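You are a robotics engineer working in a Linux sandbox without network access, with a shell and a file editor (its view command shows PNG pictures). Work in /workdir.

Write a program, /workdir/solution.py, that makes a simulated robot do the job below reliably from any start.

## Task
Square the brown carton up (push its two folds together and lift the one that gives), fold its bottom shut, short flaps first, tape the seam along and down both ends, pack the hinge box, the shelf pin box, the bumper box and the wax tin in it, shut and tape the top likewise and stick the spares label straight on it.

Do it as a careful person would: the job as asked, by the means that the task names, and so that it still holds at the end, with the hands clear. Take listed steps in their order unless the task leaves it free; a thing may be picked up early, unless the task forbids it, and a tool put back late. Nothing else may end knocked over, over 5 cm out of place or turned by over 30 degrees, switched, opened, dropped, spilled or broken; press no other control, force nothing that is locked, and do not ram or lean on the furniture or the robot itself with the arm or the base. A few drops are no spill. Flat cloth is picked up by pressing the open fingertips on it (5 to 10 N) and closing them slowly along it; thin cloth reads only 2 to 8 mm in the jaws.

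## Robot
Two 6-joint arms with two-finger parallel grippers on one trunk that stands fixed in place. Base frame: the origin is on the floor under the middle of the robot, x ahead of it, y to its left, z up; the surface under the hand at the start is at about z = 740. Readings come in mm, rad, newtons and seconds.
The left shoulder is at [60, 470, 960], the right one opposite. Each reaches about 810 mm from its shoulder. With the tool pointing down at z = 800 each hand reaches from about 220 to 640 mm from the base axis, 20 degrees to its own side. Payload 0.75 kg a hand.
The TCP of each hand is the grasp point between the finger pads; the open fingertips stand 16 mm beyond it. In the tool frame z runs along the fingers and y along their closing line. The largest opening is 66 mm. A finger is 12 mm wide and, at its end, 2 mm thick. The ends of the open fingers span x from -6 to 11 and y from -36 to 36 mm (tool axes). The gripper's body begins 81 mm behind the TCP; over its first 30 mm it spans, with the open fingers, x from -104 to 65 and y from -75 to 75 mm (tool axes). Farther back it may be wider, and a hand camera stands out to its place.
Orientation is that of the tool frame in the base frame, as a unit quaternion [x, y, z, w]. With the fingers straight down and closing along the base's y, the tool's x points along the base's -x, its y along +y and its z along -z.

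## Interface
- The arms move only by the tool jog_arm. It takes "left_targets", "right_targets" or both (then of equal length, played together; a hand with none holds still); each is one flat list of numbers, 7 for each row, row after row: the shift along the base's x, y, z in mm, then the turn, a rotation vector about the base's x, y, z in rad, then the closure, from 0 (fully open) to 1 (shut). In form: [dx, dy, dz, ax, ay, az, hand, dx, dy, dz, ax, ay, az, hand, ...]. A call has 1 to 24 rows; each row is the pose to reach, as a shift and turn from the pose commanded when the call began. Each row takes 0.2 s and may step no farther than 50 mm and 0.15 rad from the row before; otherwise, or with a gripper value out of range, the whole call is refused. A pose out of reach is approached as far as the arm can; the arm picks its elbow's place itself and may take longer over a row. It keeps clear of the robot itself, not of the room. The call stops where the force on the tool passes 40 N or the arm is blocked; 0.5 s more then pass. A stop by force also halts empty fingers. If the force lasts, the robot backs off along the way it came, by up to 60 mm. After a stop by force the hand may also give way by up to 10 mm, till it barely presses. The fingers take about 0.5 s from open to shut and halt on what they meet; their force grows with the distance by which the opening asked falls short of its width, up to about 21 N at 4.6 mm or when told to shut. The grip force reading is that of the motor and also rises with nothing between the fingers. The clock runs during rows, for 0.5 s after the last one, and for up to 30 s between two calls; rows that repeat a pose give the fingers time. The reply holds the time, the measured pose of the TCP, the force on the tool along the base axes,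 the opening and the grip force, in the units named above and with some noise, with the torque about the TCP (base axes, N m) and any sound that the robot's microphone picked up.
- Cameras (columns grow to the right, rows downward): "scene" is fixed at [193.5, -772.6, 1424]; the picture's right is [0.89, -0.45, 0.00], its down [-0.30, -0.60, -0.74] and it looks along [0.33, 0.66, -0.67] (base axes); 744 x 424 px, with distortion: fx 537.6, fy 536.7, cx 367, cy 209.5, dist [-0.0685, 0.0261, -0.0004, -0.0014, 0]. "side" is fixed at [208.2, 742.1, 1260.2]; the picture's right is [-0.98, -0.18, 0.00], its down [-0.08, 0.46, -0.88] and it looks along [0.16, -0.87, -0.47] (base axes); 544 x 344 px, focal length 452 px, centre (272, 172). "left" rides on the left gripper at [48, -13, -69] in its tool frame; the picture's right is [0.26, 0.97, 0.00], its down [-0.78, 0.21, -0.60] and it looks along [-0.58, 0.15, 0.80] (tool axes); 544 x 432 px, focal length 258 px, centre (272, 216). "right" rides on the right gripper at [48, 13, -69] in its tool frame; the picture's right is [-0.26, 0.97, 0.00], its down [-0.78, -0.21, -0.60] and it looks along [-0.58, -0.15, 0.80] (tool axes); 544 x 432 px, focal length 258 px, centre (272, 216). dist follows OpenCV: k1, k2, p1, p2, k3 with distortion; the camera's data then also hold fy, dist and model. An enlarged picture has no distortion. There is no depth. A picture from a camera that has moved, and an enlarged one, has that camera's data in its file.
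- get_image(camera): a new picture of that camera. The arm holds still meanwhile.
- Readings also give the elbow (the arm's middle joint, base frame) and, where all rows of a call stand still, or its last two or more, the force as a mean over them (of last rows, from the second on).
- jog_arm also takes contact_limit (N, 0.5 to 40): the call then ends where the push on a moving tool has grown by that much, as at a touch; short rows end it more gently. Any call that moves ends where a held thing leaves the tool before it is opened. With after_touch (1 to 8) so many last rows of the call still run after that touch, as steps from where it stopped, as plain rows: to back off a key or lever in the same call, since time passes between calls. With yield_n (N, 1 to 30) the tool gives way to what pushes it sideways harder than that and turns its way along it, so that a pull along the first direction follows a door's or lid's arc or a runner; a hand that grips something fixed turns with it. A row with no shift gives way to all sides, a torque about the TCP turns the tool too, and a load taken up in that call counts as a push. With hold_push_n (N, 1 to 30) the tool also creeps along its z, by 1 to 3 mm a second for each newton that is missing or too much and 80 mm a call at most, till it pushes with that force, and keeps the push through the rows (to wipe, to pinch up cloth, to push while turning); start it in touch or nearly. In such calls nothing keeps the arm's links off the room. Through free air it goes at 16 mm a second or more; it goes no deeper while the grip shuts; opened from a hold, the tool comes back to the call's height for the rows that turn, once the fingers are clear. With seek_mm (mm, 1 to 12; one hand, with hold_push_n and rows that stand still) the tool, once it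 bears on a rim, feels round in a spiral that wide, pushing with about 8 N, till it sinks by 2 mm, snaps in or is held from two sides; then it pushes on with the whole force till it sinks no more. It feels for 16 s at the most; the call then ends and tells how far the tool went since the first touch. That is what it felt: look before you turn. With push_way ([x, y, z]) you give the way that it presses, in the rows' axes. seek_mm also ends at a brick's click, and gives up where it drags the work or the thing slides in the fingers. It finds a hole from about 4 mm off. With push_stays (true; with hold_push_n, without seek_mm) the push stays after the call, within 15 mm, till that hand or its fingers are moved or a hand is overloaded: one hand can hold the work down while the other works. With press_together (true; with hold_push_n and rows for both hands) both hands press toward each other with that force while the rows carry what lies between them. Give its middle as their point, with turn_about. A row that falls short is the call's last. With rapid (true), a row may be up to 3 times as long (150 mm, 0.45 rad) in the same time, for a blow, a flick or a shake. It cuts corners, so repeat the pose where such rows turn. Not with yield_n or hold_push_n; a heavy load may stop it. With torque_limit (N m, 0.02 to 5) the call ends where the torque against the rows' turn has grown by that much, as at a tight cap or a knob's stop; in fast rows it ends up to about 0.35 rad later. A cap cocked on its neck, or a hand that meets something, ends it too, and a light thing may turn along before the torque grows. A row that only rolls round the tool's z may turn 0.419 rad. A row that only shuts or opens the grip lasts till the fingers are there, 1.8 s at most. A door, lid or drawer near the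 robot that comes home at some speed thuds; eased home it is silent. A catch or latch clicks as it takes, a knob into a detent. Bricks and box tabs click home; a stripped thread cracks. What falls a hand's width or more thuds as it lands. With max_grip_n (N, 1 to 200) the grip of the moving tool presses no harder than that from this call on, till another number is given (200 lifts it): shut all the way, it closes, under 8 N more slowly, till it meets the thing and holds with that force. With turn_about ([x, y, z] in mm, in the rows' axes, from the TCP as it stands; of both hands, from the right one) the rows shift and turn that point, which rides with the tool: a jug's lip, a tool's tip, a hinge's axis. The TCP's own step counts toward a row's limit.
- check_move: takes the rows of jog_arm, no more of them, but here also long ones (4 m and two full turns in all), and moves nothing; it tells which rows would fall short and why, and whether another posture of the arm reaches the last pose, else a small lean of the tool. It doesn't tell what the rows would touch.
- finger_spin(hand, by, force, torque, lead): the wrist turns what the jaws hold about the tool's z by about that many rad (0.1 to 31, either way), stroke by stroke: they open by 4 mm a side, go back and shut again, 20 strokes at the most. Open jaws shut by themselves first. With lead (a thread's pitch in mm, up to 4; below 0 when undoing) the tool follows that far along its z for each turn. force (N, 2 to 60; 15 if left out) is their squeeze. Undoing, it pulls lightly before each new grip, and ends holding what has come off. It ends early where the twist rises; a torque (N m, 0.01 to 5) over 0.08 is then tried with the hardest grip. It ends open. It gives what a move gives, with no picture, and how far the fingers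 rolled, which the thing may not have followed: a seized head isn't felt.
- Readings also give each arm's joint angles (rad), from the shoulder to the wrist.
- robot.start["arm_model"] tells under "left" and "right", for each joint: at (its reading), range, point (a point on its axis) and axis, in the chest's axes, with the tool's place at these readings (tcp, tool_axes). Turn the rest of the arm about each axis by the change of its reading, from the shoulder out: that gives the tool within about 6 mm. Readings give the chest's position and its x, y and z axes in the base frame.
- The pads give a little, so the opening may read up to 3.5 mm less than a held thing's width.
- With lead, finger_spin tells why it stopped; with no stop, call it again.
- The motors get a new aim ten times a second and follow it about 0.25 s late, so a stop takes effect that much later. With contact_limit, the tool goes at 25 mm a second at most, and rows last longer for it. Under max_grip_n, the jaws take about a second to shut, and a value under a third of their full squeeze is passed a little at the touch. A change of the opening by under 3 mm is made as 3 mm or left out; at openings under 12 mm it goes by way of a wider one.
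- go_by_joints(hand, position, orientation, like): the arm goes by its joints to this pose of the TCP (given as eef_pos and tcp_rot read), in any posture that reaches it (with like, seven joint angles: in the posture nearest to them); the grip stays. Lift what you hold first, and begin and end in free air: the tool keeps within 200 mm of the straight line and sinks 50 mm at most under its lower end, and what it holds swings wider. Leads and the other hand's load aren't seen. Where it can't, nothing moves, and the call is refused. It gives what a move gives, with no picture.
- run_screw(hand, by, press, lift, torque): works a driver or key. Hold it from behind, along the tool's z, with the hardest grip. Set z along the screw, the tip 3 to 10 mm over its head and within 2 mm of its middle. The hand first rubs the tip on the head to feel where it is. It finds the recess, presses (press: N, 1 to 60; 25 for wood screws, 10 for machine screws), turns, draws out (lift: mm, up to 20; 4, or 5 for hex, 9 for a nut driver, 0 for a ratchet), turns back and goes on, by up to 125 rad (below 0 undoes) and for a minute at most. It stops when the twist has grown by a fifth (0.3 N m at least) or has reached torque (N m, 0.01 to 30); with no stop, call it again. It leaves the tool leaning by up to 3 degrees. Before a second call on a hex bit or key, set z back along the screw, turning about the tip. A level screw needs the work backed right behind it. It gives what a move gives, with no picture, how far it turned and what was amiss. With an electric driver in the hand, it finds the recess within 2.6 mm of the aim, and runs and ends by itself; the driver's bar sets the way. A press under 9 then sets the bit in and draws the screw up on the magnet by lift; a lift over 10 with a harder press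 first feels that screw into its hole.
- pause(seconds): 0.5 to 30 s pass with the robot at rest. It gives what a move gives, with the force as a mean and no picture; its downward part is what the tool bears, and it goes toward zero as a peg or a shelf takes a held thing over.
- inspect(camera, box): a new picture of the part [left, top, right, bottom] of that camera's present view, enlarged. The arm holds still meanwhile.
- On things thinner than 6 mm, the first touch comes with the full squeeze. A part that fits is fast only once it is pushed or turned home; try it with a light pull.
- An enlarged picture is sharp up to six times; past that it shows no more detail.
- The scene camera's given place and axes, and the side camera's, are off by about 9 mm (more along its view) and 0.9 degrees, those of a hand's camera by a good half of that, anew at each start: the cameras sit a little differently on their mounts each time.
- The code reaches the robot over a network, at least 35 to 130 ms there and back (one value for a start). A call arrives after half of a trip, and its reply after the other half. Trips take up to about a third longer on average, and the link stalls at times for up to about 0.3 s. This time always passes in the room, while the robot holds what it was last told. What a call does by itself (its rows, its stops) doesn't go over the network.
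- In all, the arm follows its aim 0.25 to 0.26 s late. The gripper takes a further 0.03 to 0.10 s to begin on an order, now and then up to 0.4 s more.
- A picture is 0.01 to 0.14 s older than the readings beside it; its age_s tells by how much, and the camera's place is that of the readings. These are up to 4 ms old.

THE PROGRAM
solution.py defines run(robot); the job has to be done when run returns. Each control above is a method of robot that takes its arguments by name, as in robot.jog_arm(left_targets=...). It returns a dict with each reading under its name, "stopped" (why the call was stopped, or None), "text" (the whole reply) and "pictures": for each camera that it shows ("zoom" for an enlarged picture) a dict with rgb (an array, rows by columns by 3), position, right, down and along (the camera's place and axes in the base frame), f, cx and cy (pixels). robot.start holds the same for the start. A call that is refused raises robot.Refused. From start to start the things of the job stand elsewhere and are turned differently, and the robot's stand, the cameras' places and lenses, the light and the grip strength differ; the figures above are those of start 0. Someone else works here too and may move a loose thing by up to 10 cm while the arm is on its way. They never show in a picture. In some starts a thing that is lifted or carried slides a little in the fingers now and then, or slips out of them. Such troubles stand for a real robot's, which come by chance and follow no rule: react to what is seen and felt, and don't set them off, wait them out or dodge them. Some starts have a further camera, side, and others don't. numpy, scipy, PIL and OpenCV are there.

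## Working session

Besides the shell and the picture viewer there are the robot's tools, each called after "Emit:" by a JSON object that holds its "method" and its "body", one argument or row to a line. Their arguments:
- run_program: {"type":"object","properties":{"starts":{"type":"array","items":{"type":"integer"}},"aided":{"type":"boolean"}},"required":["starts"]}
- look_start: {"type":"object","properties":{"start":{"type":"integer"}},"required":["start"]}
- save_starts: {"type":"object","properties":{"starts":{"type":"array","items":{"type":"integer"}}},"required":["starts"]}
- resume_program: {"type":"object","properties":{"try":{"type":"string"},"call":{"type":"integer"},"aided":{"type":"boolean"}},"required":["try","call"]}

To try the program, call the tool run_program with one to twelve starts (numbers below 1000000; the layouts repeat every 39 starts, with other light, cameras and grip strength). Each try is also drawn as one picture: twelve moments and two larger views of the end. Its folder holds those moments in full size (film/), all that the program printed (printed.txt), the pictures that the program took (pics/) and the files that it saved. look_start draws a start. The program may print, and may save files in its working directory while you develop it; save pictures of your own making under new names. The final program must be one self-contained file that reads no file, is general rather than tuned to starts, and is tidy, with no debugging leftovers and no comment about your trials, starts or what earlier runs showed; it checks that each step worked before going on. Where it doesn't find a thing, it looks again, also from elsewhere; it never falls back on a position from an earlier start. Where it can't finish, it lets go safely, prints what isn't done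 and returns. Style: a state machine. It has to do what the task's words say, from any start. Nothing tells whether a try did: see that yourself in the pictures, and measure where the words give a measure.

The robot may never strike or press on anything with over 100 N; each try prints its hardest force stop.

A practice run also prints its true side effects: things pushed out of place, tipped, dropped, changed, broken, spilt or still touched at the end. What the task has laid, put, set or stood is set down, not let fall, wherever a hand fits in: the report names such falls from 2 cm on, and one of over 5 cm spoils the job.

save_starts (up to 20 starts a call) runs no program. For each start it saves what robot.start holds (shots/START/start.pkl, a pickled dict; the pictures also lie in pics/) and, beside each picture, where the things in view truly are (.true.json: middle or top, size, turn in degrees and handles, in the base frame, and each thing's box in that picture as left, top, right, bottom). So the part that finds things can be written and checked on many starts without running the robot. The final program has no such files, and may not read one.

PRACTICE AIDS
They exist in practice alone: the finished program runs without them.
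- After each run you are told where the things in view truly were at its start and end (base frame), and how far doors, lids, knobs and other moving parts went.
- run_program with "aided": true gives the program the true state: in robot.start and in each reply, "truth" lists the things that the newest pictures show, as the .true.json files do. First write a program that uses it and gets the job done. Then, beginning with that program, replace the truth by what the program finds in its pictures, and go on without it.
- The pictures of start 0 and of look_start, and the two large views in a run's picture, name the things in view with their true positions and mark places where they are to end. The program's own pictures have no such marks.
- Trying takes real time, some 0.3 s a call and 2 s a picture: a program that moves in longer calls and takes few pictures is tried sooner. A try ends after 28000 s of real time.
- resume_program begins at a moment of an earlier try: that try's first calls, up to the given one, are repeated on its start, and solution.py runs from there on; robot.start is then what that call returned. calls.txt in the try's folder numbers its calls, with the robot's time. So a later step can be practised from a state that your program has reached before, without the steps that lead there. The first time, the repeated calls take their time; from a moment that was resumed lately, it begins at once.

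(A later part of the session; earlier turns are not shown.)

```bash
cd /workdir && cat src/a_core.py src/d_worker.py
```

```text
import copy
import itertools
from collections import Counter, namedtuple
from contextlib import suppress

import cv2
import numpy as np
from scipy.spatial.transform import Rotation

LEFT, RIGHT = "left", "right"
HANDS = (LEFT, RIGHT)
SIDE = {LEFT: 1, RIGHT: -1}
TABLE = 740.0


class Failure(Exception):
    """A step did not work."""


class Stopped(Failure):
    """The robot ended a move by itself: it met something, or lost what it held."""


# ------------------------------------------------------------------ geometry

def vec(*values):
    return np.array(values, float)


EX, EY, EZ = np.eye(3)
ZERO = np.zeros(3)
DOWN = np.diag([-1.0, 1.0, -1.0])


def unit(v):
    return np.asarray(v, float) / np.linalg.norm(v)


def turn(rotvec):
    return cv2.Rodrigues(np.asarray(rotvec, float))[0]


def turn_of(matrix):
    return Rotation.from_matrix(matrix).as_rotvec()


def rx(degrees):
    return turn(EX * np.radians(degrees))


def ry(degrees):
    return turn(EY * np.radians(degrees))


def rz(degrees):
    return turn(EZ * np.radians(degrees))


def frame(z, y):
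    """Axes with this z and a y as near as can be to the given one."""
    z = unit(z)
    y = unit(y - z * np.dot(y, z))
    return np.column_stack([np.cross(y, z), y, z])


def heading(v):
    return np.degrees(np.arctan2(v[1], v[0]))


def wrap(angle, period=2 * np.pi):
    return (angle + period / 2) % period - period / 2


def blend(a, b, k):
    """The pose at the share k of the way from pose a to pose b."""
    return a[0] + k * (b[0] - a[0]), turn(k * turn_of(b[1] @ a[1].T)) @ a[1]


def apart(a, b):
    """Distance and angle between two poses."""
    return np.linalg.norm(a[0] - b[0]), np.arccos(np.clip((np.trace(a[1].T @ b[1]) - 1) / 2, -1, 1))


def dense(way):
    """A way of poses with more poses in between."""
    poses = way[:1]
    for a, b in zip(way, way[1:]):
        distance, angle = apart(a, b)
        poses += [blend(a, b, k) for k in np.linspace(0, 1, 2 + int(max(distance / 35, angle / 0.25)))[1:]]
    return poses


def shifted(pose, shift):
    return pose[0] + shift, pose[1]


def lean(back, degrees):
    """Tool axes that lean from upright toward a level direction, with the camera underneath."""
    return frame(-EZ - np.tan(np.radians(degrees)) * back, np.cross(back, EZ))


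def tip_at(point, R, x=10.0, y=0.0):
    """The pose with these axes that brings a point of the fingertips' plane to a place."""
    return point - R @ vec(x, y, 16), R


def eye(target, distance, azimuth, tilt, roll=0):
    """The pose from which a hand's camera sees a target from this side, past the fingertips."""
    sight = lean(rz(azimuth) @ EX, tilt) @ rz(roll)
    R = sight @ ry(22)
    return target - distance * sight[:, 2] - R @ vec(48, 0, -69), R


def held(pose, hold):
    """Where the hand is if a thing has this pose; hold is the hand's pose in the thing's frame."""
    return pose[0] + pose[1] @ hold[0], pose[1] @ hold[1]


def closure(opening):
    return float(np.clip(1 - opening / 66, 0, 1))


def inverse(pose):
    return -pose[1].T @ pose[0], pose[1].T


# ---------------------------------------------------------------------- arms

class Arm:
    """Kinematics, calibration and servo model of one arm.

    Joint vectors are motor readings. The robot's rows refer to the nominal
    chain; `pose` and `solve` refer to the calibrated one."""

    UPPER, FORE, HAND = np.hypot(60, 300), 300.0, 199.7
    LIMITS = np.array([[-3.05, -1.81, 0.55, -3.05, -1.83, -3.05], [3.05, 1.22, 3.0, 3.05, 2.19, 3.05]])
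    STIFFNESS = vec(65, 400, 400, 70, 120, 50)
    SAG = vec(0, 0.0023, 0.0023, 0.013, 0.009, 0.006)
    STICTION = vec(0.004, 0.009, 0.007, 0.004, 0.002, 0.004)
    TOOL = np.array([[0.0, 0, 1], [0, 1, 0], [-1, 0, 0]])

    def __init__(self, hand):
        self.hand = hand
        self.sense = -SIDE[hand]
        self.shoulder = vec(60, 470 * SIDE[hand], 960)
        self.errors = np.zeros(18)  # joint offsets, base shift and tilt, camera shift and tilt
        self.q = self.command = self.goal = None
        self.slip = np.zeros(6)
        self.grip = 0.0
        self.load = ZERO
        self.carried = np.zeros((0, 3))  # points on what the hand holds
        self.table_tone = None

    @property
    def aim(self):
        return self.pose(self.goal)

    def unload(self):
        self.load, self.carried = ZERO, np.zeros((0, 3))

    def chain(self, q):
        """Nominal TCP, tool axes, and each joint's point and axis."""
        s = self.sense
        points, axes, at, R = [], [], self.shoulder, np.eye(3)
        links = ((s * EZ, q[0], ZERO), (EY, q[1], vec(60, 0, 300)), (EY, q[2] - np.pi / 2, self.FORE * EX),
                 (s * EX, q[3], ZERO), (EY, q[4], ZERO), (s * EX, q[5], self.HAND * EX))
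        for axis, angle, link in links:
            points.append(at)
            axes.append(R @ axis)
            R = R @ turn(axis * angle)
            at = at + R @ link
        return at, R @ self.TOOL, np.array(points), np.array(axes)

    def pose(self, q=None, errors=None):
        e = self.errors if errors is None else errors
        p, R = self.chain((self.q if q is None else q) + e[:6])[:2]
        tilt = turn(e[9:12])
        return self.shoulder + e[6:9] + tilt @ (p - self.shoulder), tilt @ R

    def solutions(self, p, R):
        """The two wrist postures for a pose; none if it is out of reach."""
        tilt = turn(self.errors[9:12])
        R = tilt.T @ R
        w = tilt.T @ (p - self.shoulder - self.errors[6:9]) - R[:, 2] * self.HAND
        cos_elbow = (w @ w - self.UPPER ** 2 - self.FORE ** 2) / (2 * self.UPPER * self.FORE)
        if abs(cos_elbow) > 1:
            return []
        elbow, bend, waist = np.arccos(cos_elbow), np.arctan2(60, 300), np.arctan2(w[1], w[0])
        lift = (np.arctan2(np.hypot(w[0], w[1]), w[2]) - bend
                - np.arctan2(self.FORE * np.sin(elbow), self.UPPER + self.FORE * np.cos(elbow)))
        M = (turn(EZ * waist) @ turn(EY * (lift + elbow + bend - np.pi / 2))).T @ R @ self.TOOL.T
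        s = self.sense
        return [wrap(vec(s * waist, lift, elbow + bend, s * np.arctan2(k * M[1, 0], -k * M[2, 0]),
                         k * np.arccos(np.clip(M[0, 0], -1, 1)), s * np.arctan2(k * M[0, 1], k * M[0, 2]))
                     - self.errors[:6]) for k in (1, -1)]

    def track(self, poses, q):
        """Joint angles along poses, going on from q without a jump; None if out of reach."""
        out = []
        for p, R in poses:
            options = [q + wrap(s - q) for s in self.solutions(p, R)]
            if not options:
                return None
            q = min(options, key=lambda s: np.abs(s - q).sum())
            out.append(q)
        return np.array(out)

    def margin(self, Q):
        """How far a joint track stays from the joint limits and from the straight wrist."""
        if Q is None:
            return -9.0
        Q = np.atleast_2d(Q)
        return min((Q - self.LIMITS[0]).min(), (self.LIMITS[1] - Q).min(), np.abs(Q[:, 4]).min() - 0.1)

    def between(self, postures):
        """A joint track through postures, in steps that fit into a row each."""
        track = [postures[0]]
        for a, b in zip(postures, postures[1:]):
            poses = [self.chain(q)[:2] for q in np.linspace(a, b, 7)]
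            rows = max(6 * max(d / 42, angle / 0.135) for d, angle in map(apart, poses, poses[1:]))
            track += list(np.linspace(a, b, int(max(rows, np.abs(b - a).max() / 0.2)) + 2)[1:])
        return np.array(track)

    def lead(self, q, force=ZERO):
        """How far the command must run ahead of q against gravity and friction, and to exert a force."""
        p, R, points, axes = self.chain(q)
        elbow, wrist = points[2], points[3]
        masses = ((0.8, (self.shoulder + elbow) / 2, 2), (0.9, (elbow + wrist) / 2, 3), (0.3, wrist, 3),
                  (0.75, p + R @ vec(-15, 0, -110), 6))
        weight = sum(9.81e-3 * m * np.cross(axes, c - points)[:, 2] * (np.arange(6) < n) for m, c, n in masses)
        push = np.cross(axes, p - points) @ (force + self.load) / 1000
        return self.SAG * weight + self.STICTION * self.slip + push / self.STIFFNESS


class Rig:
    """The robot in the calibrated frame."""

    def __init__(self, robot):
        self.robot = robot
        self.arms = {h: Arm(h) for h in HANDS}
        self.reply = None
        self.read(robot.start)
        for arm in self.arms.values():
            self.rebase(arm)

    def read(self, reply):
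        if "left_joint angles" not in reply:
            return reply
        self.reply = reply
        for h, arm in self.arms.items():
            arm.q = np.delete(np.array(reply[h + "_joint angles"], float), 2)
        return reply

    @staticmethod
    def rebase(arm):
        """The hand is free: what it was told follows from where it is."""
        arm.command = arm.q + arm.lead(arm.q)
        arm.goal = arm.q

    def pose(self, hand):
        return self.arms[hand].pose()

    def force(self, hand):
        return np.array(self.reply[hand + "_wrist_force"], float)

    def opening(self, hand):
        return self.reply[hand + "_opening"]

    def play(self, commands, **options):
        """Send joint commands, equally many for each hand."""
        poses = {h: [self.arms[h].chain(q)[:2] for q in [self.arms[h].command, *Q]] for h, Q in commands.items()}
        limit = 2.9 if options.get("rapid") else 0.97
        rows = {h: [] for h in commands}
        for i in range(len(next(iter(commands.values())))):
            gaps = [apart(P[i], P[i + 1]) for P in poses.values()]
            n = max(1, int(np.ceil(max(max(d / 50, a / 0.15) for d, a in gaps) / limit)))
            for h, P in poses.items():
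                rows[h] += [blend(P[i], P[i + 1], k / n) for k in range(1, n + 1)]
        origin = {h: P[0] for h, P in poses.items()}
        for first in range(0, len(next(iter(rows.values()))), 24):
            targets = {}
            for h, P in rows.items():
                p0, R0 = origin[h]
                part = P[first:first + 24]
                targets[h + "_targets"] = [float(x) for p, R in part
                                           for x in (*(p - p0), *turn_of(R @ R0.T), self.arms[h].grip)]
                origin[h] = part[-1]
            stopped = self.read(self.robot.jog_arm(**targets, **options))["stopped"]
            if stopped:
                for h in commands:
                    self.arms[h].command = self.arms[h].goal = self.arms[h].q
                raise Stopped(stopped)
        for h, Q in commands.items():
            self.arms[h].command = Q[-1]

    def follow(self, tracks, forces=None, free=True, rest=1, **options):
        """Run joint tracks. forces: what each hand is to exert, one vector or one for each point of its track."""
        commands = {}
        for h, Q in tracks.items():
            arm = self.arms[h]
            F = np.broadcast_to((forces or {}).get(h, ZERO), (len(Q), 3))
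            last, out = arm.goal if forces and h in forces else arm.q, []
            for q, f in zip(Q, F):
                arm.slip, last = np.clip(arm.slip + (q - last) / 0.002, -1, 1), q
                out.append(q + arm.lead(q, f))
            commands[h] = out + out[-1:] * rest
        self.play(commands, **options)
        for h, Q in tracks.items():
            if free and not forces:
                self.rebase(self.arms[h])
            self.arms[h].goal = Q[-1]

    def move(self, ways, step=35.0, forces=None, **options):
        """Move in straight lines through waypoints (pose lists of equal length), the hands in step.

        forces: for each hand one vector, or one for the start and one for each waypoint."""
        ways = {h: [self.arms[h].aim, *way] for h, way in ways.items()}
        shares = []
        for i in range(len(next(iter(ways.values()))) - 1):
            gaps = [apart(way[i], way[i + 1]) for way in ways.values()]
            n = max(1, int(np.ceil(max(max(d / step, a / min(0.13, step / 150)) for d, a in gaps))))
            shares += [(i, k / n) for k in range(1, n + 1)]
        tracks, pushes = {}, {}
        for h, way in ways.items():
            arm = self.arms[h]
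            tracks[h] = arm.track([blend(way[i], way[i + 1], k) for i, k in shares], arm.q)
            if tracks[h] is None or (tracks[h] < arm.LIMITS[0] - 0.02).any() or (tracks[h] > arm.LIMITS[1] + 0.02).any():
                raise Failure(f"the {h} arm cannot reach {np.round(way[-1][0])}")
            if forces and h in forces:
                F = np.broadcast_to(forces[h], (len(way), 3))
                pushes[h] = np.array([F[i] + k * (F[i + 1] - F[i]) for i, k in shares])
        self.follow(tracks, pushes, **options)
        for h in ways.keys() - pushes.keys():
            if apart(self.pose(h), ways[h][-1])[0] > 35:
                raise Failure(f"the {h} hand is held up")

    def place(self, goals, within=2.0, tries=2, **options):
        """Bring free hands to poses and correct what is left."""
        for _ in range(tries + 1):
            self.move({h: [goal] for h, goal in goals.items()}, **options)
            gaps = {h: apart(self.pose(h), goal) for h, goal in goals.items()}
            goals = {h: goal for h, goal in goals.items() if gaps[h][0] > within or gaps[h][1] > within / 100}
            if not goals:
                return

    def lift_off(self, shifts, step=15):
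        """Stop pressing, so that nothing is dragged along, and then move the hands by shifts from where they are."""
        for h in shifts:
            self.arms[h].goal = self.arms[h].q
        self.move({h: [shifted(self.pose(h), shift) for shift in (ZERO, *way)] for h, way in shifts.items()}, step)

    def sweep(self, routes):
        """Go by the joints through postures, which is for free air only; a straight wrist is passed in one quick row."""
        for _ in range(3):
            for h, arm in ((h, self.arms[h]) for h in routes):
                route = [arm.q, *routes[h]]
                while flips := [i for i in range(1, len(route)) if route[i - 1][4] * route[i][4] < 0]:
                    before, after = route[flips[0] - 1:flips[0] + 1]
                    near = before + (after - before) * before[4] / (before[4] - after[4])
                    near[4] = 0.21 * np.sign(before[4])
                    self.interpolate({h: [*route[1:flips[0]], near]})
                    self.follow({h: [arm.q - 2 * near[4] * np.eye(6)[4]]}, rapid=True)
                    route = [after, *route[flips[0]:]]
                routes[h] = route[1:]
            self.interpolate(routes)
            routes = {h: route[-1:] for h, route in routes.items() if np.abs(self.arms[h].q - route[-1]).max() > 0.25}
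            if not routes:
                return
        raise Failure("an arm did not get to its posture")

    def interpolate(self, routes):
        tracks = {h: self.arms[h].between([self.arms[h].q, *route])[1:] for h, route in routes.items()}
        rows = max(map(len, tracks.values()))
        self.follow({h: Q[np.minimum(np.arange(rows), len(Q) - 1)] for h, Q in tracks.items()})

    def grip(self, closures, **options):
        for h, closure in closures.items():
            self.arms[h].grip = closure
        self.play({h: [self.arms[h].command] * 2 for h in closures}, **options)


# ------------------------------------------------------- moving among things

class Worker(Rig):
    """The robot with what it knows of the things around it."""

    PARK = vec(0, -0.1, 1.5, 0, 1.75, 0)

    def __init__(self, robot):
        super().__init__(robot)
        self.things = []

    def obstacles(self, *without):
        return [TRUNK, *(box for thing in self.things if thing.place is not None and thing not in without
                         for box in thing.boxes())]

    def other_arm(self, hand):
        arm = self.arms[LEFT if hand == RIGHT else RIGHT]
        return [Box.spanning((-115, 65), (-75, 75), (-240, -60)).moved(*arm.pose()),
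                Box.spanning((-25, 20), (-50, 50), (-60, 16)).moved(*arm.pose())]

    def clearance(self, hand, Q, boxes, grip=None):
        """For each posture: how far the hand, its load and the forearm stay from boxes, and the hand's body from the table."""
        arm = self.arms[hand]
        local = np.vstack([arm.carried, finger_points(66 * (1 - (arm.grip if grip is None else grip))), HAND_BODY])
        hands, forearms = [], []
        for q in Q:
            p, R = arm.pose(q)
            hands.append(p + local @ R.T)
            forearms.append(np.linspace(*arm.chain(q + arm.errors[:6])[2][2:4], 7))
        hands = np.array(hands)
        return np.min([distances(hands, boxes).min(1), distances(np.array(forearms), boxes).min(1) - 45,
                       hands[:, -len(HAND_BODY):, 2].min(1) - TABLE], axis=0)

    def rate(self, hand, way, boxes=(), grip=None, start=None):
        """The best joint track along a way, and a mark: 1 is comfortable, 0 is the limit of what can be done."""
        arm, poses = self.arms[hand], dense(way)
        best = -9.0, None
        for q in arm.solutions(*poses[0]) if start is None else [start]:
            Q = arm.track(poses, q)
            mark = min(arm.margin(Q) / 0.15, 1)
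            if mark > 0 and boxes:
                mark = min(mark, self.clearance(hand, Q, boxes, grip).min() / 10)
            mark -= 0.01 * np.abs(q - arm.q).sum()
            if mark > best[0]:
                best = mark, Q
        return best

    def choose(self, options, ways_of, boxes=(), grip=None, least=-0.1):
        """The first option that is comfortable for all hands that it gives a way, else the best; and the postures to begin in."""
        best = least, None, None
        for option in options:
            mark, postures = 1, {}
            for h, way in ways_of(option).items():
                own, Q = self.rate(h, way, boxes, grip)
                mark = min(mark, own)
                if mark <= best[0]:
                    break
                postures[h] = Q[0]
            else:
                best = mark, option, postures
            if mark > 0.85:
                break
        if best[2] is None:
            raise Failure("the hands find no way to do this step")
        return best[1:]

    def raised(self, hand, q, height):
        """A posture above this one, drawn toward the shoulder as far as the reach demands."""
        arm = self.arms[hand]
        p, R = arm.pose(q)
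        for back in (0, 40, 80, 120):
            Q = arm.track(dense([(p, R), (p + height * EZ + back * unit((arm.shoulder - p) * (1, 1, 0)), R)]), q)
            if arm.margin(Q) > 0:
                return Q[-1]
        return q

    def route(self, hand, goal):
        """Postures that lead to a goal clear of everything."""
        arm, boxes = self.arms[hand], [TOP, *self.obstacles(), *self.other_arm(hand)]
        wanted = min(22, self.clearance(hand, [arm.q, goal], boxes).min() - 2)
        best = -np.inf, None
        for up, down, via in ((0, 0, 0), (0, 80, 0), (80, 0, 0), (80, 80, 0), (0, 160, 0), (160, 0, 0), (160, 160, 0),
                              (0, 0, 1), (100, 100, 1), (240, 240, 0), (200, 200, 1)):
            route = [*[self.raised(hand, arm.q, up)] * (up > 0), *[self.PARK] * via,
                     *[self.raised(hand, goal, down)] * (down > 0), goal]
            room = self.clearance(hand, arm.between([arm.q, *route]), boxes).min()
            if room >= wanted:
                return route
            best = max(best, (room, route), key=lambda item: item[0])
        if best[0] < min(0, wanted - 5):
            raise Failure(f"the {hand} arm finds no free way")
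        return best[1]

    def travel(self, goals, grip=None):
        """Bring the arms into postures through free air."""
        for h in goals:
            if grip is not None:
                self.arms[h].grip = grip
        if goals:
            self.sweep({h: self.route(h, q) for h, q in goals.items()})

    def view(self, hand):
        return View(self.arms[hand], self.robot.get_image(camera=hand)["pictures"][hand], self.opening(hand))

    def look(self, target, distance, sights):
        """Pictures of a target; each hand takes the first of its sights (azimuth, tilt) that it can."""
        goals = {}
        for h, options in sights.items():
            options = itertools.product(options, (distance, 0.85 * distance, 1.15 * distance), (0, 180, 90, -90))
            goals |= self.choose(options, lambda o: {h: [eye(target, o[1], *o[0], o[2])]},
                                 [TOP, *self.obstacles(), *self.other_arm(h)], 0)[1]
        self.travel(goals, 0)
        return [self.view(h) for h in sights]

    def park(self, *hands):
        self.travel({h: self.PARK for h in hands if np.abs(self.arms[h].q - self.PARK).max() > 0.1})

    def withdraw(self, hand):
        """Take a hand straight up, if it is down among the things."""
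        arm = self.arms[hand]
        height = TABLE + 260 - arm.pose()[0][2]
        if height > 0:
            self.lift_off({hand: []})
            self.move({hand: [arm.pose(self.raised(hand, arm.q, min(height, 130)))]}, 20)

    def heard(self, sound):
        return sum(line.count(sound) for line in self.reply["text"].splitlines() if line.startswith("heard"))

    def wait(self, seconds):
        self.read(self.robot.pause(seconds=seconds))
```

```bash
cd /workdir && cat src/c_world.py src/z_job.py
```

```text
# --------------------------------------------------------------------- world

class Box(namedtuple("Box", "centre axes half")):
    SIGNS = corners((-1, 1), (-1, 1), (-1, 1))

    @classmethod
    def spanning(cls, *spans):
        low, high = np.array(spans, float).T
        return cls((low + high) / 2, np.eye(3), (high - low) / 2)

    def moved(self, p, R):
        return Box(p + R @ self.centre, R @ self.axes, self.half)

    def points(self, pitch=None):
        """The corners, or points all over the faces."""
        signs = self.SIGNS
        if pitch:
            signs = corners(*[np.linspace(-1, 1, 2 + int(2 * h / pitch)) for h in self.half])
            signs = signs[np.abs(signs).max(1) == 1]
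        return self.centre + (signs * self.half) @ self.axes.T


def distances(points, boxes):
    """How far each point is from the nearest box, up to 80 mm; below zero inside one."""
    nearest = np.full(points.shape[:-1], 80.0)
    cloud = points.reshape(-1, 3)
    low, high = cloud.min(0) - 80, cloud.max(0) + 80
    for box in boxes:
        extent = np.abs(box.axes) @ box.half
        if (box.centre + extent < low).any() or (box.centre - extent > high).any():
            continue
        out = np.abs((points - box.centre) @ box.axes) - box.half
        nearest = np.minimum(nearest, np.linalg.norm(np.maximum(out, 0), axis=-1) + np.minimum(out.max(-1), 0))
    return nearest


TRUNK = Box.spanning((-200, 184), (-560, 560), (0, 833))
TOP = Box.spanning((100, 1000), (-1200, 600), (0, TABLE))
HAND_BODY = np.vstack([Box.spanning(*spans).points(22) for spans in (
    ((-35, 35), (-75, 75), (-97, -72)), ((38, 64), (-34, 34), (-94, -68)),
    ((-115, -40), (-21, 21), (-132, -88)), ((-38, 38), (-38, 38), (-180, -97)))])


def finger_points(opening):
    """Points on the fingers, in the tool frame."""
    return np.array([(x, side * (opening / 2 + y), z) for side in (1, -1) for z in np.linspace(16, -60, 7)
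                     for x in (-3 - 0.36 * (16 - z), 10 + 0.16 * (16 - z)) for y in (0, 3 + 0.36 * (16 - z))])


class Table:
    """The outline of the table top."""

    def __init__(self, views):
        grid = level_grid(np.arange(188, 900, 4.0), np.arange(-900, 620, 4.0), TABLE)
        votes = sum(view.from_above(np.maximum(view.evidence(("table",)), 0), grid) for view in views)
        mask = cv2.morphologyEx((votes > 0.9).astype(np.uint8), cv2.MORPH_OPEN, np.ones((5, 5)))
        _, labels, stats, _ = cv2.connectedComponentsWithStats(mask)
        cells = grid[(mask > 0) & (stats[labels, cv2.CC_STAT_AREA] > 400)]
        if len(cells) < 3000:
            raise Failure("the table was not found")
        self.outline = cv2.convexHull(cells[:, :2].astype(np.float32))[:, 0].astype(float)
        self.top = np.insert(self.outline, 2, TABLE, axis=1)
        self.front = np.arange(188, 400.0)[np.argmax(self.inside(corners(np.arange(188, 400), (-150,))) > 0)]

    def inside(self, points):
        """How far points lie inside the outline."""
        sides = np.roll(self.outline, -1, 0) - self.outline
        normals = sides[:, ::-1] * (-1, 1) / np.linalg.norm(sides, axis=1, keepdims=True)
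        return (points[..., :2] @ normals.T - (self.outline * normals).sum(1)).min(-1)


class Thing:
    """A rigid thing that stands on the table: what shows of it in which colours, and the room it takes."""

    def __init__(self, name, solids, colours, bulk, yaws, area):
        self.name, self.solids, self.colours, self.bulk, self.yaws = name, solids, colours, bulk, yaws
        self.area = np.array(area, float).T
        self.place, self.foot = None, TABLE

    def pose(self, place=None):
        """Where it is, or how it would stand on the table at a place."""
        x, y, yaw = self.place if place is None else place
        return vec(x, y, self.foot if place is None else TABLE), rz(yaw)

    def boxes(self, place=None):
        return [box.moved(*self.pose(place)) for box in self.bulk]

    def shape(self, x, y, yaw):
        return placed(self.solids, x, y, yaw, self.foot)

    def refit(self, views, starts=None):
        """Take the place over that these views show near the known one, if they show the thing well."""
        place, quality = fit(views, self.shape, self.colours, starts or [self.place], (5, 5, 6 * (len(self.yaws) > 1)))
        if quality > 0.45:
            self.place = place
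        return quality > 0.45

    def search(self, views, table, near=None):
        """Find the thing anywhere in its part of the table, or so near to where it was."""
        low, high = (self.place[:2] - near, self.place[:2] + near) if near else self.area

        def region(points):
            return (table.inside(points) > 0) & ((points >= low) & (points <= high)).all(-1)

        self.foot = TABLE
        return self.refit(views, likely_places(views, self.solids, self.colours, self.yaws, region))


class Good(Thing):
    """One of the things to pack; its long side is its x."""

    def __init__(self, name, colour, length, width, height, is_round=False):
        self.size, self.is_round = vec(length, width, height), is_round
        box = Box(EZ * height / 2, np.eye(3), self.size / 2 - vec(2, 2, 0) * is_round)
        solid = drum(0, 0, width / 2, (0, height)) if is_round else box.points()
        super().__init__(name, [solid], ((colour,), ("white",)), [box], [0] if is_round else range(0, 180, 15),
                         ((180, 720), (-330, 600)))


class Feeder(Thing):
    """The block from which the label stands out toward the robot."""

    def __init__(self):
        super().__init__("label feeder", [corners((-59, 59), (-60, 60), (0, 73))], (("dark",), ("white",)),
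                         [Box.spanning((-59, 59), (-60, 60), (0, 75)), Box.spanning((-92, -55), (-46, 46), (66, 84))],
                         range(-45, 46, 15), ((440, 760), (-160, 320)))

    def refit(self, views, starts=None):
        found = super().refit(views, starts)
        if found:
            self.place[2] = wrap(self.place[2] - 4, 90) + 4  # its outline is square
        return found


class Label(Thing):
    """The label. Its x points away from the end by which it is taken."""

    HEIGHT = 75.0  # on the feeder

    def __init__(self):
        super().__init__("label", [corners((-57, 57), (-38, 38), (self.HEIGHT,))], (("white",), ("dark",)), [],
                         range(-45, 46, 15), ((400, 760), (-160, 320)))
        self.hold = None  # the pose of the holding hand in its frame
        self.spot, self.stuck = None, False

    def refit_hold(self, views, hand):
        """Take over how the label sits in the jaws of a hand with this pose; False if it is not there."""
        def pinch(x, y, yaw):
            return vec(x - 44, y, 0) + rz(yaw) @ vec(44, 0, 0), rz(yaw)

        def shape(x, y, yaw, droop):
            p, R = held(held(hand, inverse(self.hold)), pinch(x, y, yaw))
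            bends = np.radians(droop * vec(0, 0.5, 0.85, 1))
            spine = np.cumsum([vec(-57, 0, 0), *(vec(13, 34, 34, 33) * [np.cos(bends), 0 * bends, -np.sin(bends)]).T], axis=0)
            return [p + (spine[i:i + 2, None] + np.outer((-38, 38), EY)).reshape(-1, 3) @ R.T for i in range(4)]

        values, quality = fit(views, shape, self.colours, corners((0,), (0,), (0,), (0, 15, 30)), (4, 4, 4, 6))
        self.debug = values, quality
        if quality > 0.45:
            self.hold = held(inverse(pinch(*values[:3])), self.hold)
        return quality > 0.45


class Flat(Thing):
    """The carton before it is squared up; its two folds lie at the ends of its y."""

    def __init__(self):
        wedge = np.vstack([corners((-135, 135), (204,), (0, 7)), corners((-135, 135), (35, -204), (3, 13.5))])
        super().__init__("flat carton", [wedge], (("card",), ("dark",)), [Box.spanning((-137, 137), (-206, 206), (0, 14))],
                         range(-54, 55, 6), ((260, 660), (-520, 60)))


class Gun(Thing):
    """The tape gun. It lies on its side, with its x from the handle to the roller."""

    HANDLE = corners((-149, -23.5), (-28.5, -7.5), (14, 44))
    ROLL = (37.5, 9)
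    GRIP, ROLLER, NOSE = vec(-52, -18, 26), vec(141.5, -50.5, 29), vec(153.5, -50.5, 0)
    HOLD = vec(-58, -18, 17, 49)

    def __init__(self):
        bulk = [Box.spanning((-153, -20), (-30, -7), (0, 46)), Box.spanning((-30, 154), (-63, -10), (0, 58)),
                *(Box(vec(*self.ROLL, 29), rz(a), vec(54, 22, 29)) for a in range(0, 180, 45))]
        super().__init__("tape gun", [self.HANDLE, drum(*self.ROLL, 36.5, (54,))], (("red",), ()), bulk,
                         range(0, 360, 10), ((220, 720), (-800, -250)))
        self.home, self.astray = None, False  # astray: the robot has left it elsewhere than at its home
        self.hold = None  # while it is held: where the jaws are on it, and how far it has swung down in them

    def hand(self, hold=None):
        """The pose of the holding hand in the gun's frame."""
        *point, swing = self.hold if hold is None else hold
        return vec(*point), ry(-swing) @ rz(180) @ DOWN

    def refit_hold(self, view):
        """Take over how the gun sits in the jaws from the holding hand's view, if that shows it well."""
        handle, both = view.evidence(("red",), ("dark",)), view.evidence(("red", "tape"), ("dark", "card"))
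        roll = drum(*self.ROLL, 54, (5, 53))

        def shape(hold):
            p, R = held(view.arm.pose(view.q), inverse(self.hand(hold)))
            return [p + points @ R.T for points in (self.HANDLE, roll)]

        def score(hold):
            return view.total(shape(hold)[:1], handle) + view.total(shape(hold), both)

        starts = [(*self.hold[:3], swing) for swing in (self.hold[3], 20, 40, 60)]
        hold = climb(score, max(starts, key=score), (4, 1, 4, 4), 6)[0]
        if view.total(shape(hold)[:1], handle) > 0.6 * view.total(shape(hold)[:1], np.abs(handle)) + 500:
            self.hold = hold


class Carton:
    """The carton as four walls and eight flaps.

    Its frame lies in the middle of the walls, y along the long ones and z toward the end that is worked on.
    Lying, that end faces the robot. Flap angles run from 0, in line with the wall, to 90, shut."""

    HALF = vec(87, 122, 50.5)  # to the middle of the board
    BOARD, FLAP, SHORT_HINGE = 3.5, 85.0, 46.0
    COLOURS = (("card",), ("dark", "tape"))
    PIECES = ([(-124, z) for z in (-41, -26, -11)] + [(y, 0) for y in range(-110, 111, 20)]
              + [(124, z) for z in (-11, -26, -41)])

    def __init__(self):
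        self.place = None
        self.lying, self.floored = True, False  # floored: the other end is shut
        self.shear = 90.0  # the angle between the walls
        self.short, self.long = np.zeros(2), np.zeros(2)  # left and right; far and near

    @property
    def across(self):
        """Whether it stands with its seam pointing at the robot."""
        return self.place is not None and self.place[2] < -45

    def pose(self, place=None, shear=None):
        x, y, yaw = self.place if place is None else place
        if self.lying:
            return vec(x, y, TABLE + 2 + 87 * np.sin(np.radians(shear or self.shear))), rz(yaw) @ ry(-90)
        return vec(x, y, TABLE + (52.5 if self.floored else 136)), rz(yaw)

    def point(self, x, y, z):
        p, R = self.pose()
        return p + R @ vec(x, y, z)

    def boxes(self, place=None, shear=None, flaps=None):
        across = rz((shear or self.shear) - 90)[:, 0]
        upper = [*self.long, *self.short] if flaps is None else flaps
        walls = [(s * 87 * across, s * EY, 122, 50.5) for s in (1, -1)]
        walls += [(s * 122 * EY, -s * across, 87, self.SHORT_HINGE) for s in (1, -1)]
        boxes = []
        for (middle, along, reach, hinge), angle in zip(walls, np.radians(upper)):
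            out = np.cross(along, EZ)
            boxes.append(Box(middle, np.column_stack([along, EZ, out]), vec(reach + 1, 50.5, 1.75)))
            for end, bend in ((1, angle), (-1, np.pi / 2 * self.floored)):
                way = end * np.cos(bend) * EZ - np.sin(bend) * out
                boxes.append(Box(middle + end * hinge * EZ + way * self.FLAP / 2,
                                 np.column_stack([along, way, np.cross(along, way)]), vec(reach - 2, self.FLAP / 2, 1.75)))
        pose = self.pose(place, shear)
        return [box.moved(*pose) for box in boxes]

    def taped(self, views, end=1):
        """For each piece of the tape's way over an end, from the right wall over the seam to the left wall:
        whether it looks warmer than the card on both sides of it."""
        axes, marks = self.pose()[1], np.zeros(len(self.PIECES), bool)
        for view in views:
            warmth, shown = view.tones()[..., 0], (~view.hidden).astype(np.float32)
            for i, (y, z) in enumerate(self.PIECES):
                normal, along = (np.sign(y) * axes[:, 1], axes[:, 2]) if z else (end * axes[:, 2], axes[:, 1])
                patch = self.point(0, y, end * (52.5 + z)) + corners((-12, 12), (-3, 3)) @ [axes[:, 0], along]
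                patches = [[patch + x * axes[:, 0]] for x in (0, -45, 45)]
                areas = [view.total(solids, shown) for solids in patches]
                if unit(view.at - patch[0]) @ normal > 0.3 and min(areas[0], max(areas[1:])) > 8:
                    middle, *sides = (view.total(solids, warmth * shown) / area for solids, area in zip(patches, areas) if area > 8)
                    marks[i] |= middle - np.mean(sides) > 0.11 and middle - max(sides) > 0.05
        return marks

    def refit(self, views, table):
        """Take over the state near the known one that these views show best.

        Returns how well it accounts for all the card that they show, up to 1."""
        def shape(*values, short=None):
            values = np.clip(values, *limits)
            return [box.points() for box in self.boxes(values[:3], values[3], [*values[4:], *(self.short if short is None else short)])]

        def cover(solids):
            return sum(view.total(solids, image) for view, image in zip(views, images))

        images = [view.evidence(*self.COLOURS) * view.paint([table.top]) for view in views]
        squaring = self.lying and not self.floored
        limits = ((0, -999, self.place[2] - 40, 2 if squaring else 70, -75, -75), (999, 999, self.place[2] + 40, 112, 90, 90))
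        starts = [(*(self.place + shift), shear, *self.long) for shift in corners(*[(0, -40, 40, -80, 80)] * 2, (0,))
                  for shear in (self.shear, *[15, 50, 85] * squaring)] + [(*self.place, self.shear, *self.long * 0.6)]
        steps = (8, 8, 4, 4 * (not self.floored), *[8 * (not self.lying)] * 2)
        values = np.clip(fit(views, shape, self.COLOURS, starts, steps, 5, table.top, vec(0, 0, 0, 5, 10, 10))[0], *limits)
        self.place, self.shear, self.long = values[:3], values[3], values[4:]
        if not self.lying:
            self.place[2] = wrap(self.place[2] + 45, 180) - 45
        if self.long[0] < 70:  # while it is open, the near flap shows only its edge or reaches out beyond the table
            self.long[1] = self.long[0]
        for i in np.flatnonzero(self.short > 60) if self.long[0] < 30 else ():  # do the flaps that were bent in stay there?
            options = [np.where(np.arange(2) == i, angle, self.short) for angle in (0, 30, 60)]
            gains = [cover(shape(*values, short=short)) - cover(shape(*values)) for short in options]
            if max(gains) > 400:
                self.short = options[np.argmax(gains)]
        around = [drum(*self.place[:2], 230, (TABLE, TABLE + 200))]
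        return cover(shape(*values)) / max(sum(view.total(around, np.maximum(image, 0)) for view, image in zip(views, images)), 2000)


def level(arms, points, things):
    """Turn and shift both calibrations so that points seen on the tops of things get their known heights."""
    middle, rows, misses = vec(420, -100, TABLE), [], []
    for thing in things:
        p, R = thing.pose()
        local, solid = (points - p) @ R, thing.solids[0]
        top = np.interp(local[:, 1], (35, 204), (13.5, 7)) if isinstance(thing, Flat) else solid[:, 2].max()
        miss = top - local[:, 2]
        on = (np.abs(local[:, :2]) < solid[:, :2].max(0) - 6).all(1) & (np.abs(miss) < 8)
        for side in (local[:, 1] > 0, local[:, 1] <= 0):
            if (on & side).sum() >= 10:
                x, y = points[on & side, :2].mean(0) - middle[:2]
                rows.append((1, y, -x))
                misses.append(np.median(miss[on & side]))
    priors = np.diag([1 / 4, 1 / 0.006, 1 / 0.006])
    lift, *tilt = np.linalg.lstsq(np.vstack([*rows, priors]), [*misses, 0, 0, 0], rcond=None)[0]
    for arm in arms:
        arm.errors[6:9] += lift * EZ + np.cross([*tilt, 0], arm.shoulder - middle)
        arm.errors[9:11] += tilt


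# --------------------------------------------------------------------- the job

class Job(Labelling):
    """The state machine. A state does one step and returns the next state; most return to `assess`."""

    MOST_STEPS, MOST_FAILURES = 150, 6

    def work(self):
        state = self.calibrate
        for _ in range(self.MOST_STEPS):
            state = self.step(state)
            if state is None:
                return
            if max(self.failures.values(), default=0) >= self.MOST_FAILURES:
                break
        self.give_up()

    def step(self, state):
        try:
            return state()
        except (Failure, self.robot.Refused) as failure:
            print(f"{state.__name__}: {failure}")
            self.failures[state.__name__] += 1
            self.progress = None
            return self.recover

    def assess(self):
        """Go on with the step that the carton needs. If that is the one just done, it has not worked."""
        state = self.needed()
        progress = state.__name__, len(self.packed), self.carton.across
        if progress == self.progress:
            self.failures[state.__name__] += 1
        self.progress = progress
        return state

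    def needed(self):
        carton = self.carton
        if self.bench is None:
            return self.lay_out
        if self.flat.place is not None:
            return self.clear
        if self.label.stuck:
            return self.finish
        if self.gun.astray and self.failures["fetch_gun"] < 4:
            return self.fetch_gun
        views = self.see_carton()
        if self.sealed:
            return self.fetch_label
        if carton.lying:
            return self.stand if carton.floored or carton.shear > 84 - self.failures["square"] else self.square
        if carton.across:
            return self.spin
        if (np.abs(carton.place - (*self.station, 0)) > (16, 16, 6)).any() and self.failures["shift"] < 2:
            return self.shift
        self.failures["shift"] = 0
        if carton.floored and self.unpacked():
            return self.flare if carton.long.max() > -30 else self.pack
        if carton.long.min() < 78:
            return self.fold_short if carton.short.min() < 85 else self.fold_long
        self.tape = carton.taped(views) | (self.pressed >= 2)
        if not self.tape[:9].all():
            return self.hold_seam
        if not self.tape.all():
            return self.spin
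        self.sealed = carton.floored
        return self.fetch_label if self.sealed else self.roll

    def recover(self):
        """After a failure: put down what the hands still hold, take them out of the work, and go on from what is to be seen."""
        if self.views or self.table is None:
            return self.calibrate
        if self.label.hold is not None:
            self.withdraw(RIGHT)
            return self.stick_label
        if self.gun.hold is not None or self.carrying:
            hand, thing, hold = self.carrying[:3] if self.carrying else (RIGHT, self.gun, self.gun.hand())
            self.grip({hand: 1}, max_grip_n=16 if self.carrying else 200)
            self.wait(1)
            if self.has(hand, thing) if self.carrying else self.has_gun():
                self.withdraw(hand)
                return self.put_back if self.carrying else self.return_gun
            p, R = held(self.pose(hand), inverse(hold))
            self.arms[hand].unload()
            self.gun.astray |= thing is self.gun
            self.lost, thing.place, self.gun.hold, self.carrying = thing, vec(*p[:2], heading(R[:, 0])), None, None
        for h, arm in self.arms.items():
            if arm.grip == 1 and self.opening(h) > 1.5:
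                self.grip({h: closure(self.opening(h) + 25)}, max_grip_n=200)
            arm.unload()
            self.withdraw(h)
        for h in (*HANDS, LEFT):
            with suppress(Failure):
                self.park(h)
        return self.seek if self.lost else self.assess

    def seek(self):
        """Find the thing that has been moved or has slipped."""
        thing = self.lost
        self.find(thing)
        self.lost = None
        if thing in self.goods and self.carton.floored and (np.abs(thing.place - self.carton.place)[:2] < (85, 120)).all():
            self.stow(thing)
        return self.assess

    def finish(self):
        """Make sure that the label lies on the carton, and take the hands away."""
        self.make_way(RIGHT)
        skew = self.label_skew()
        self.park(RIGHT)
        print(f"The carton is packed, taped and labelled; the label is {abs(skew):.0f} degrees off the seam.")

    def give_up(self):
        """Put down what can be put down, take the hands away, and say what is left."""
        def park():
            self.park(*HANDS)

        if (state := self.step(self.recover)) in (self.return_gun, self.put_back):
            self.step(state)
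        self.step(park)
        carton = self.carton
        done = {"squaring the carton up": carton.place is not None and carton.shear > 79,
                "shutting and taping the bottom": carton.floored or self.tape.all(),
                **{f"packing the {good.name}": good in self.packed for good in self.goods},
                "shutting and taping the top": self.sealed,
                "sticking the label on": False}
        print("Not done:", ", ".join(step for step in done if not done[step]))


def run(robot):
    Job(robot).work()
```

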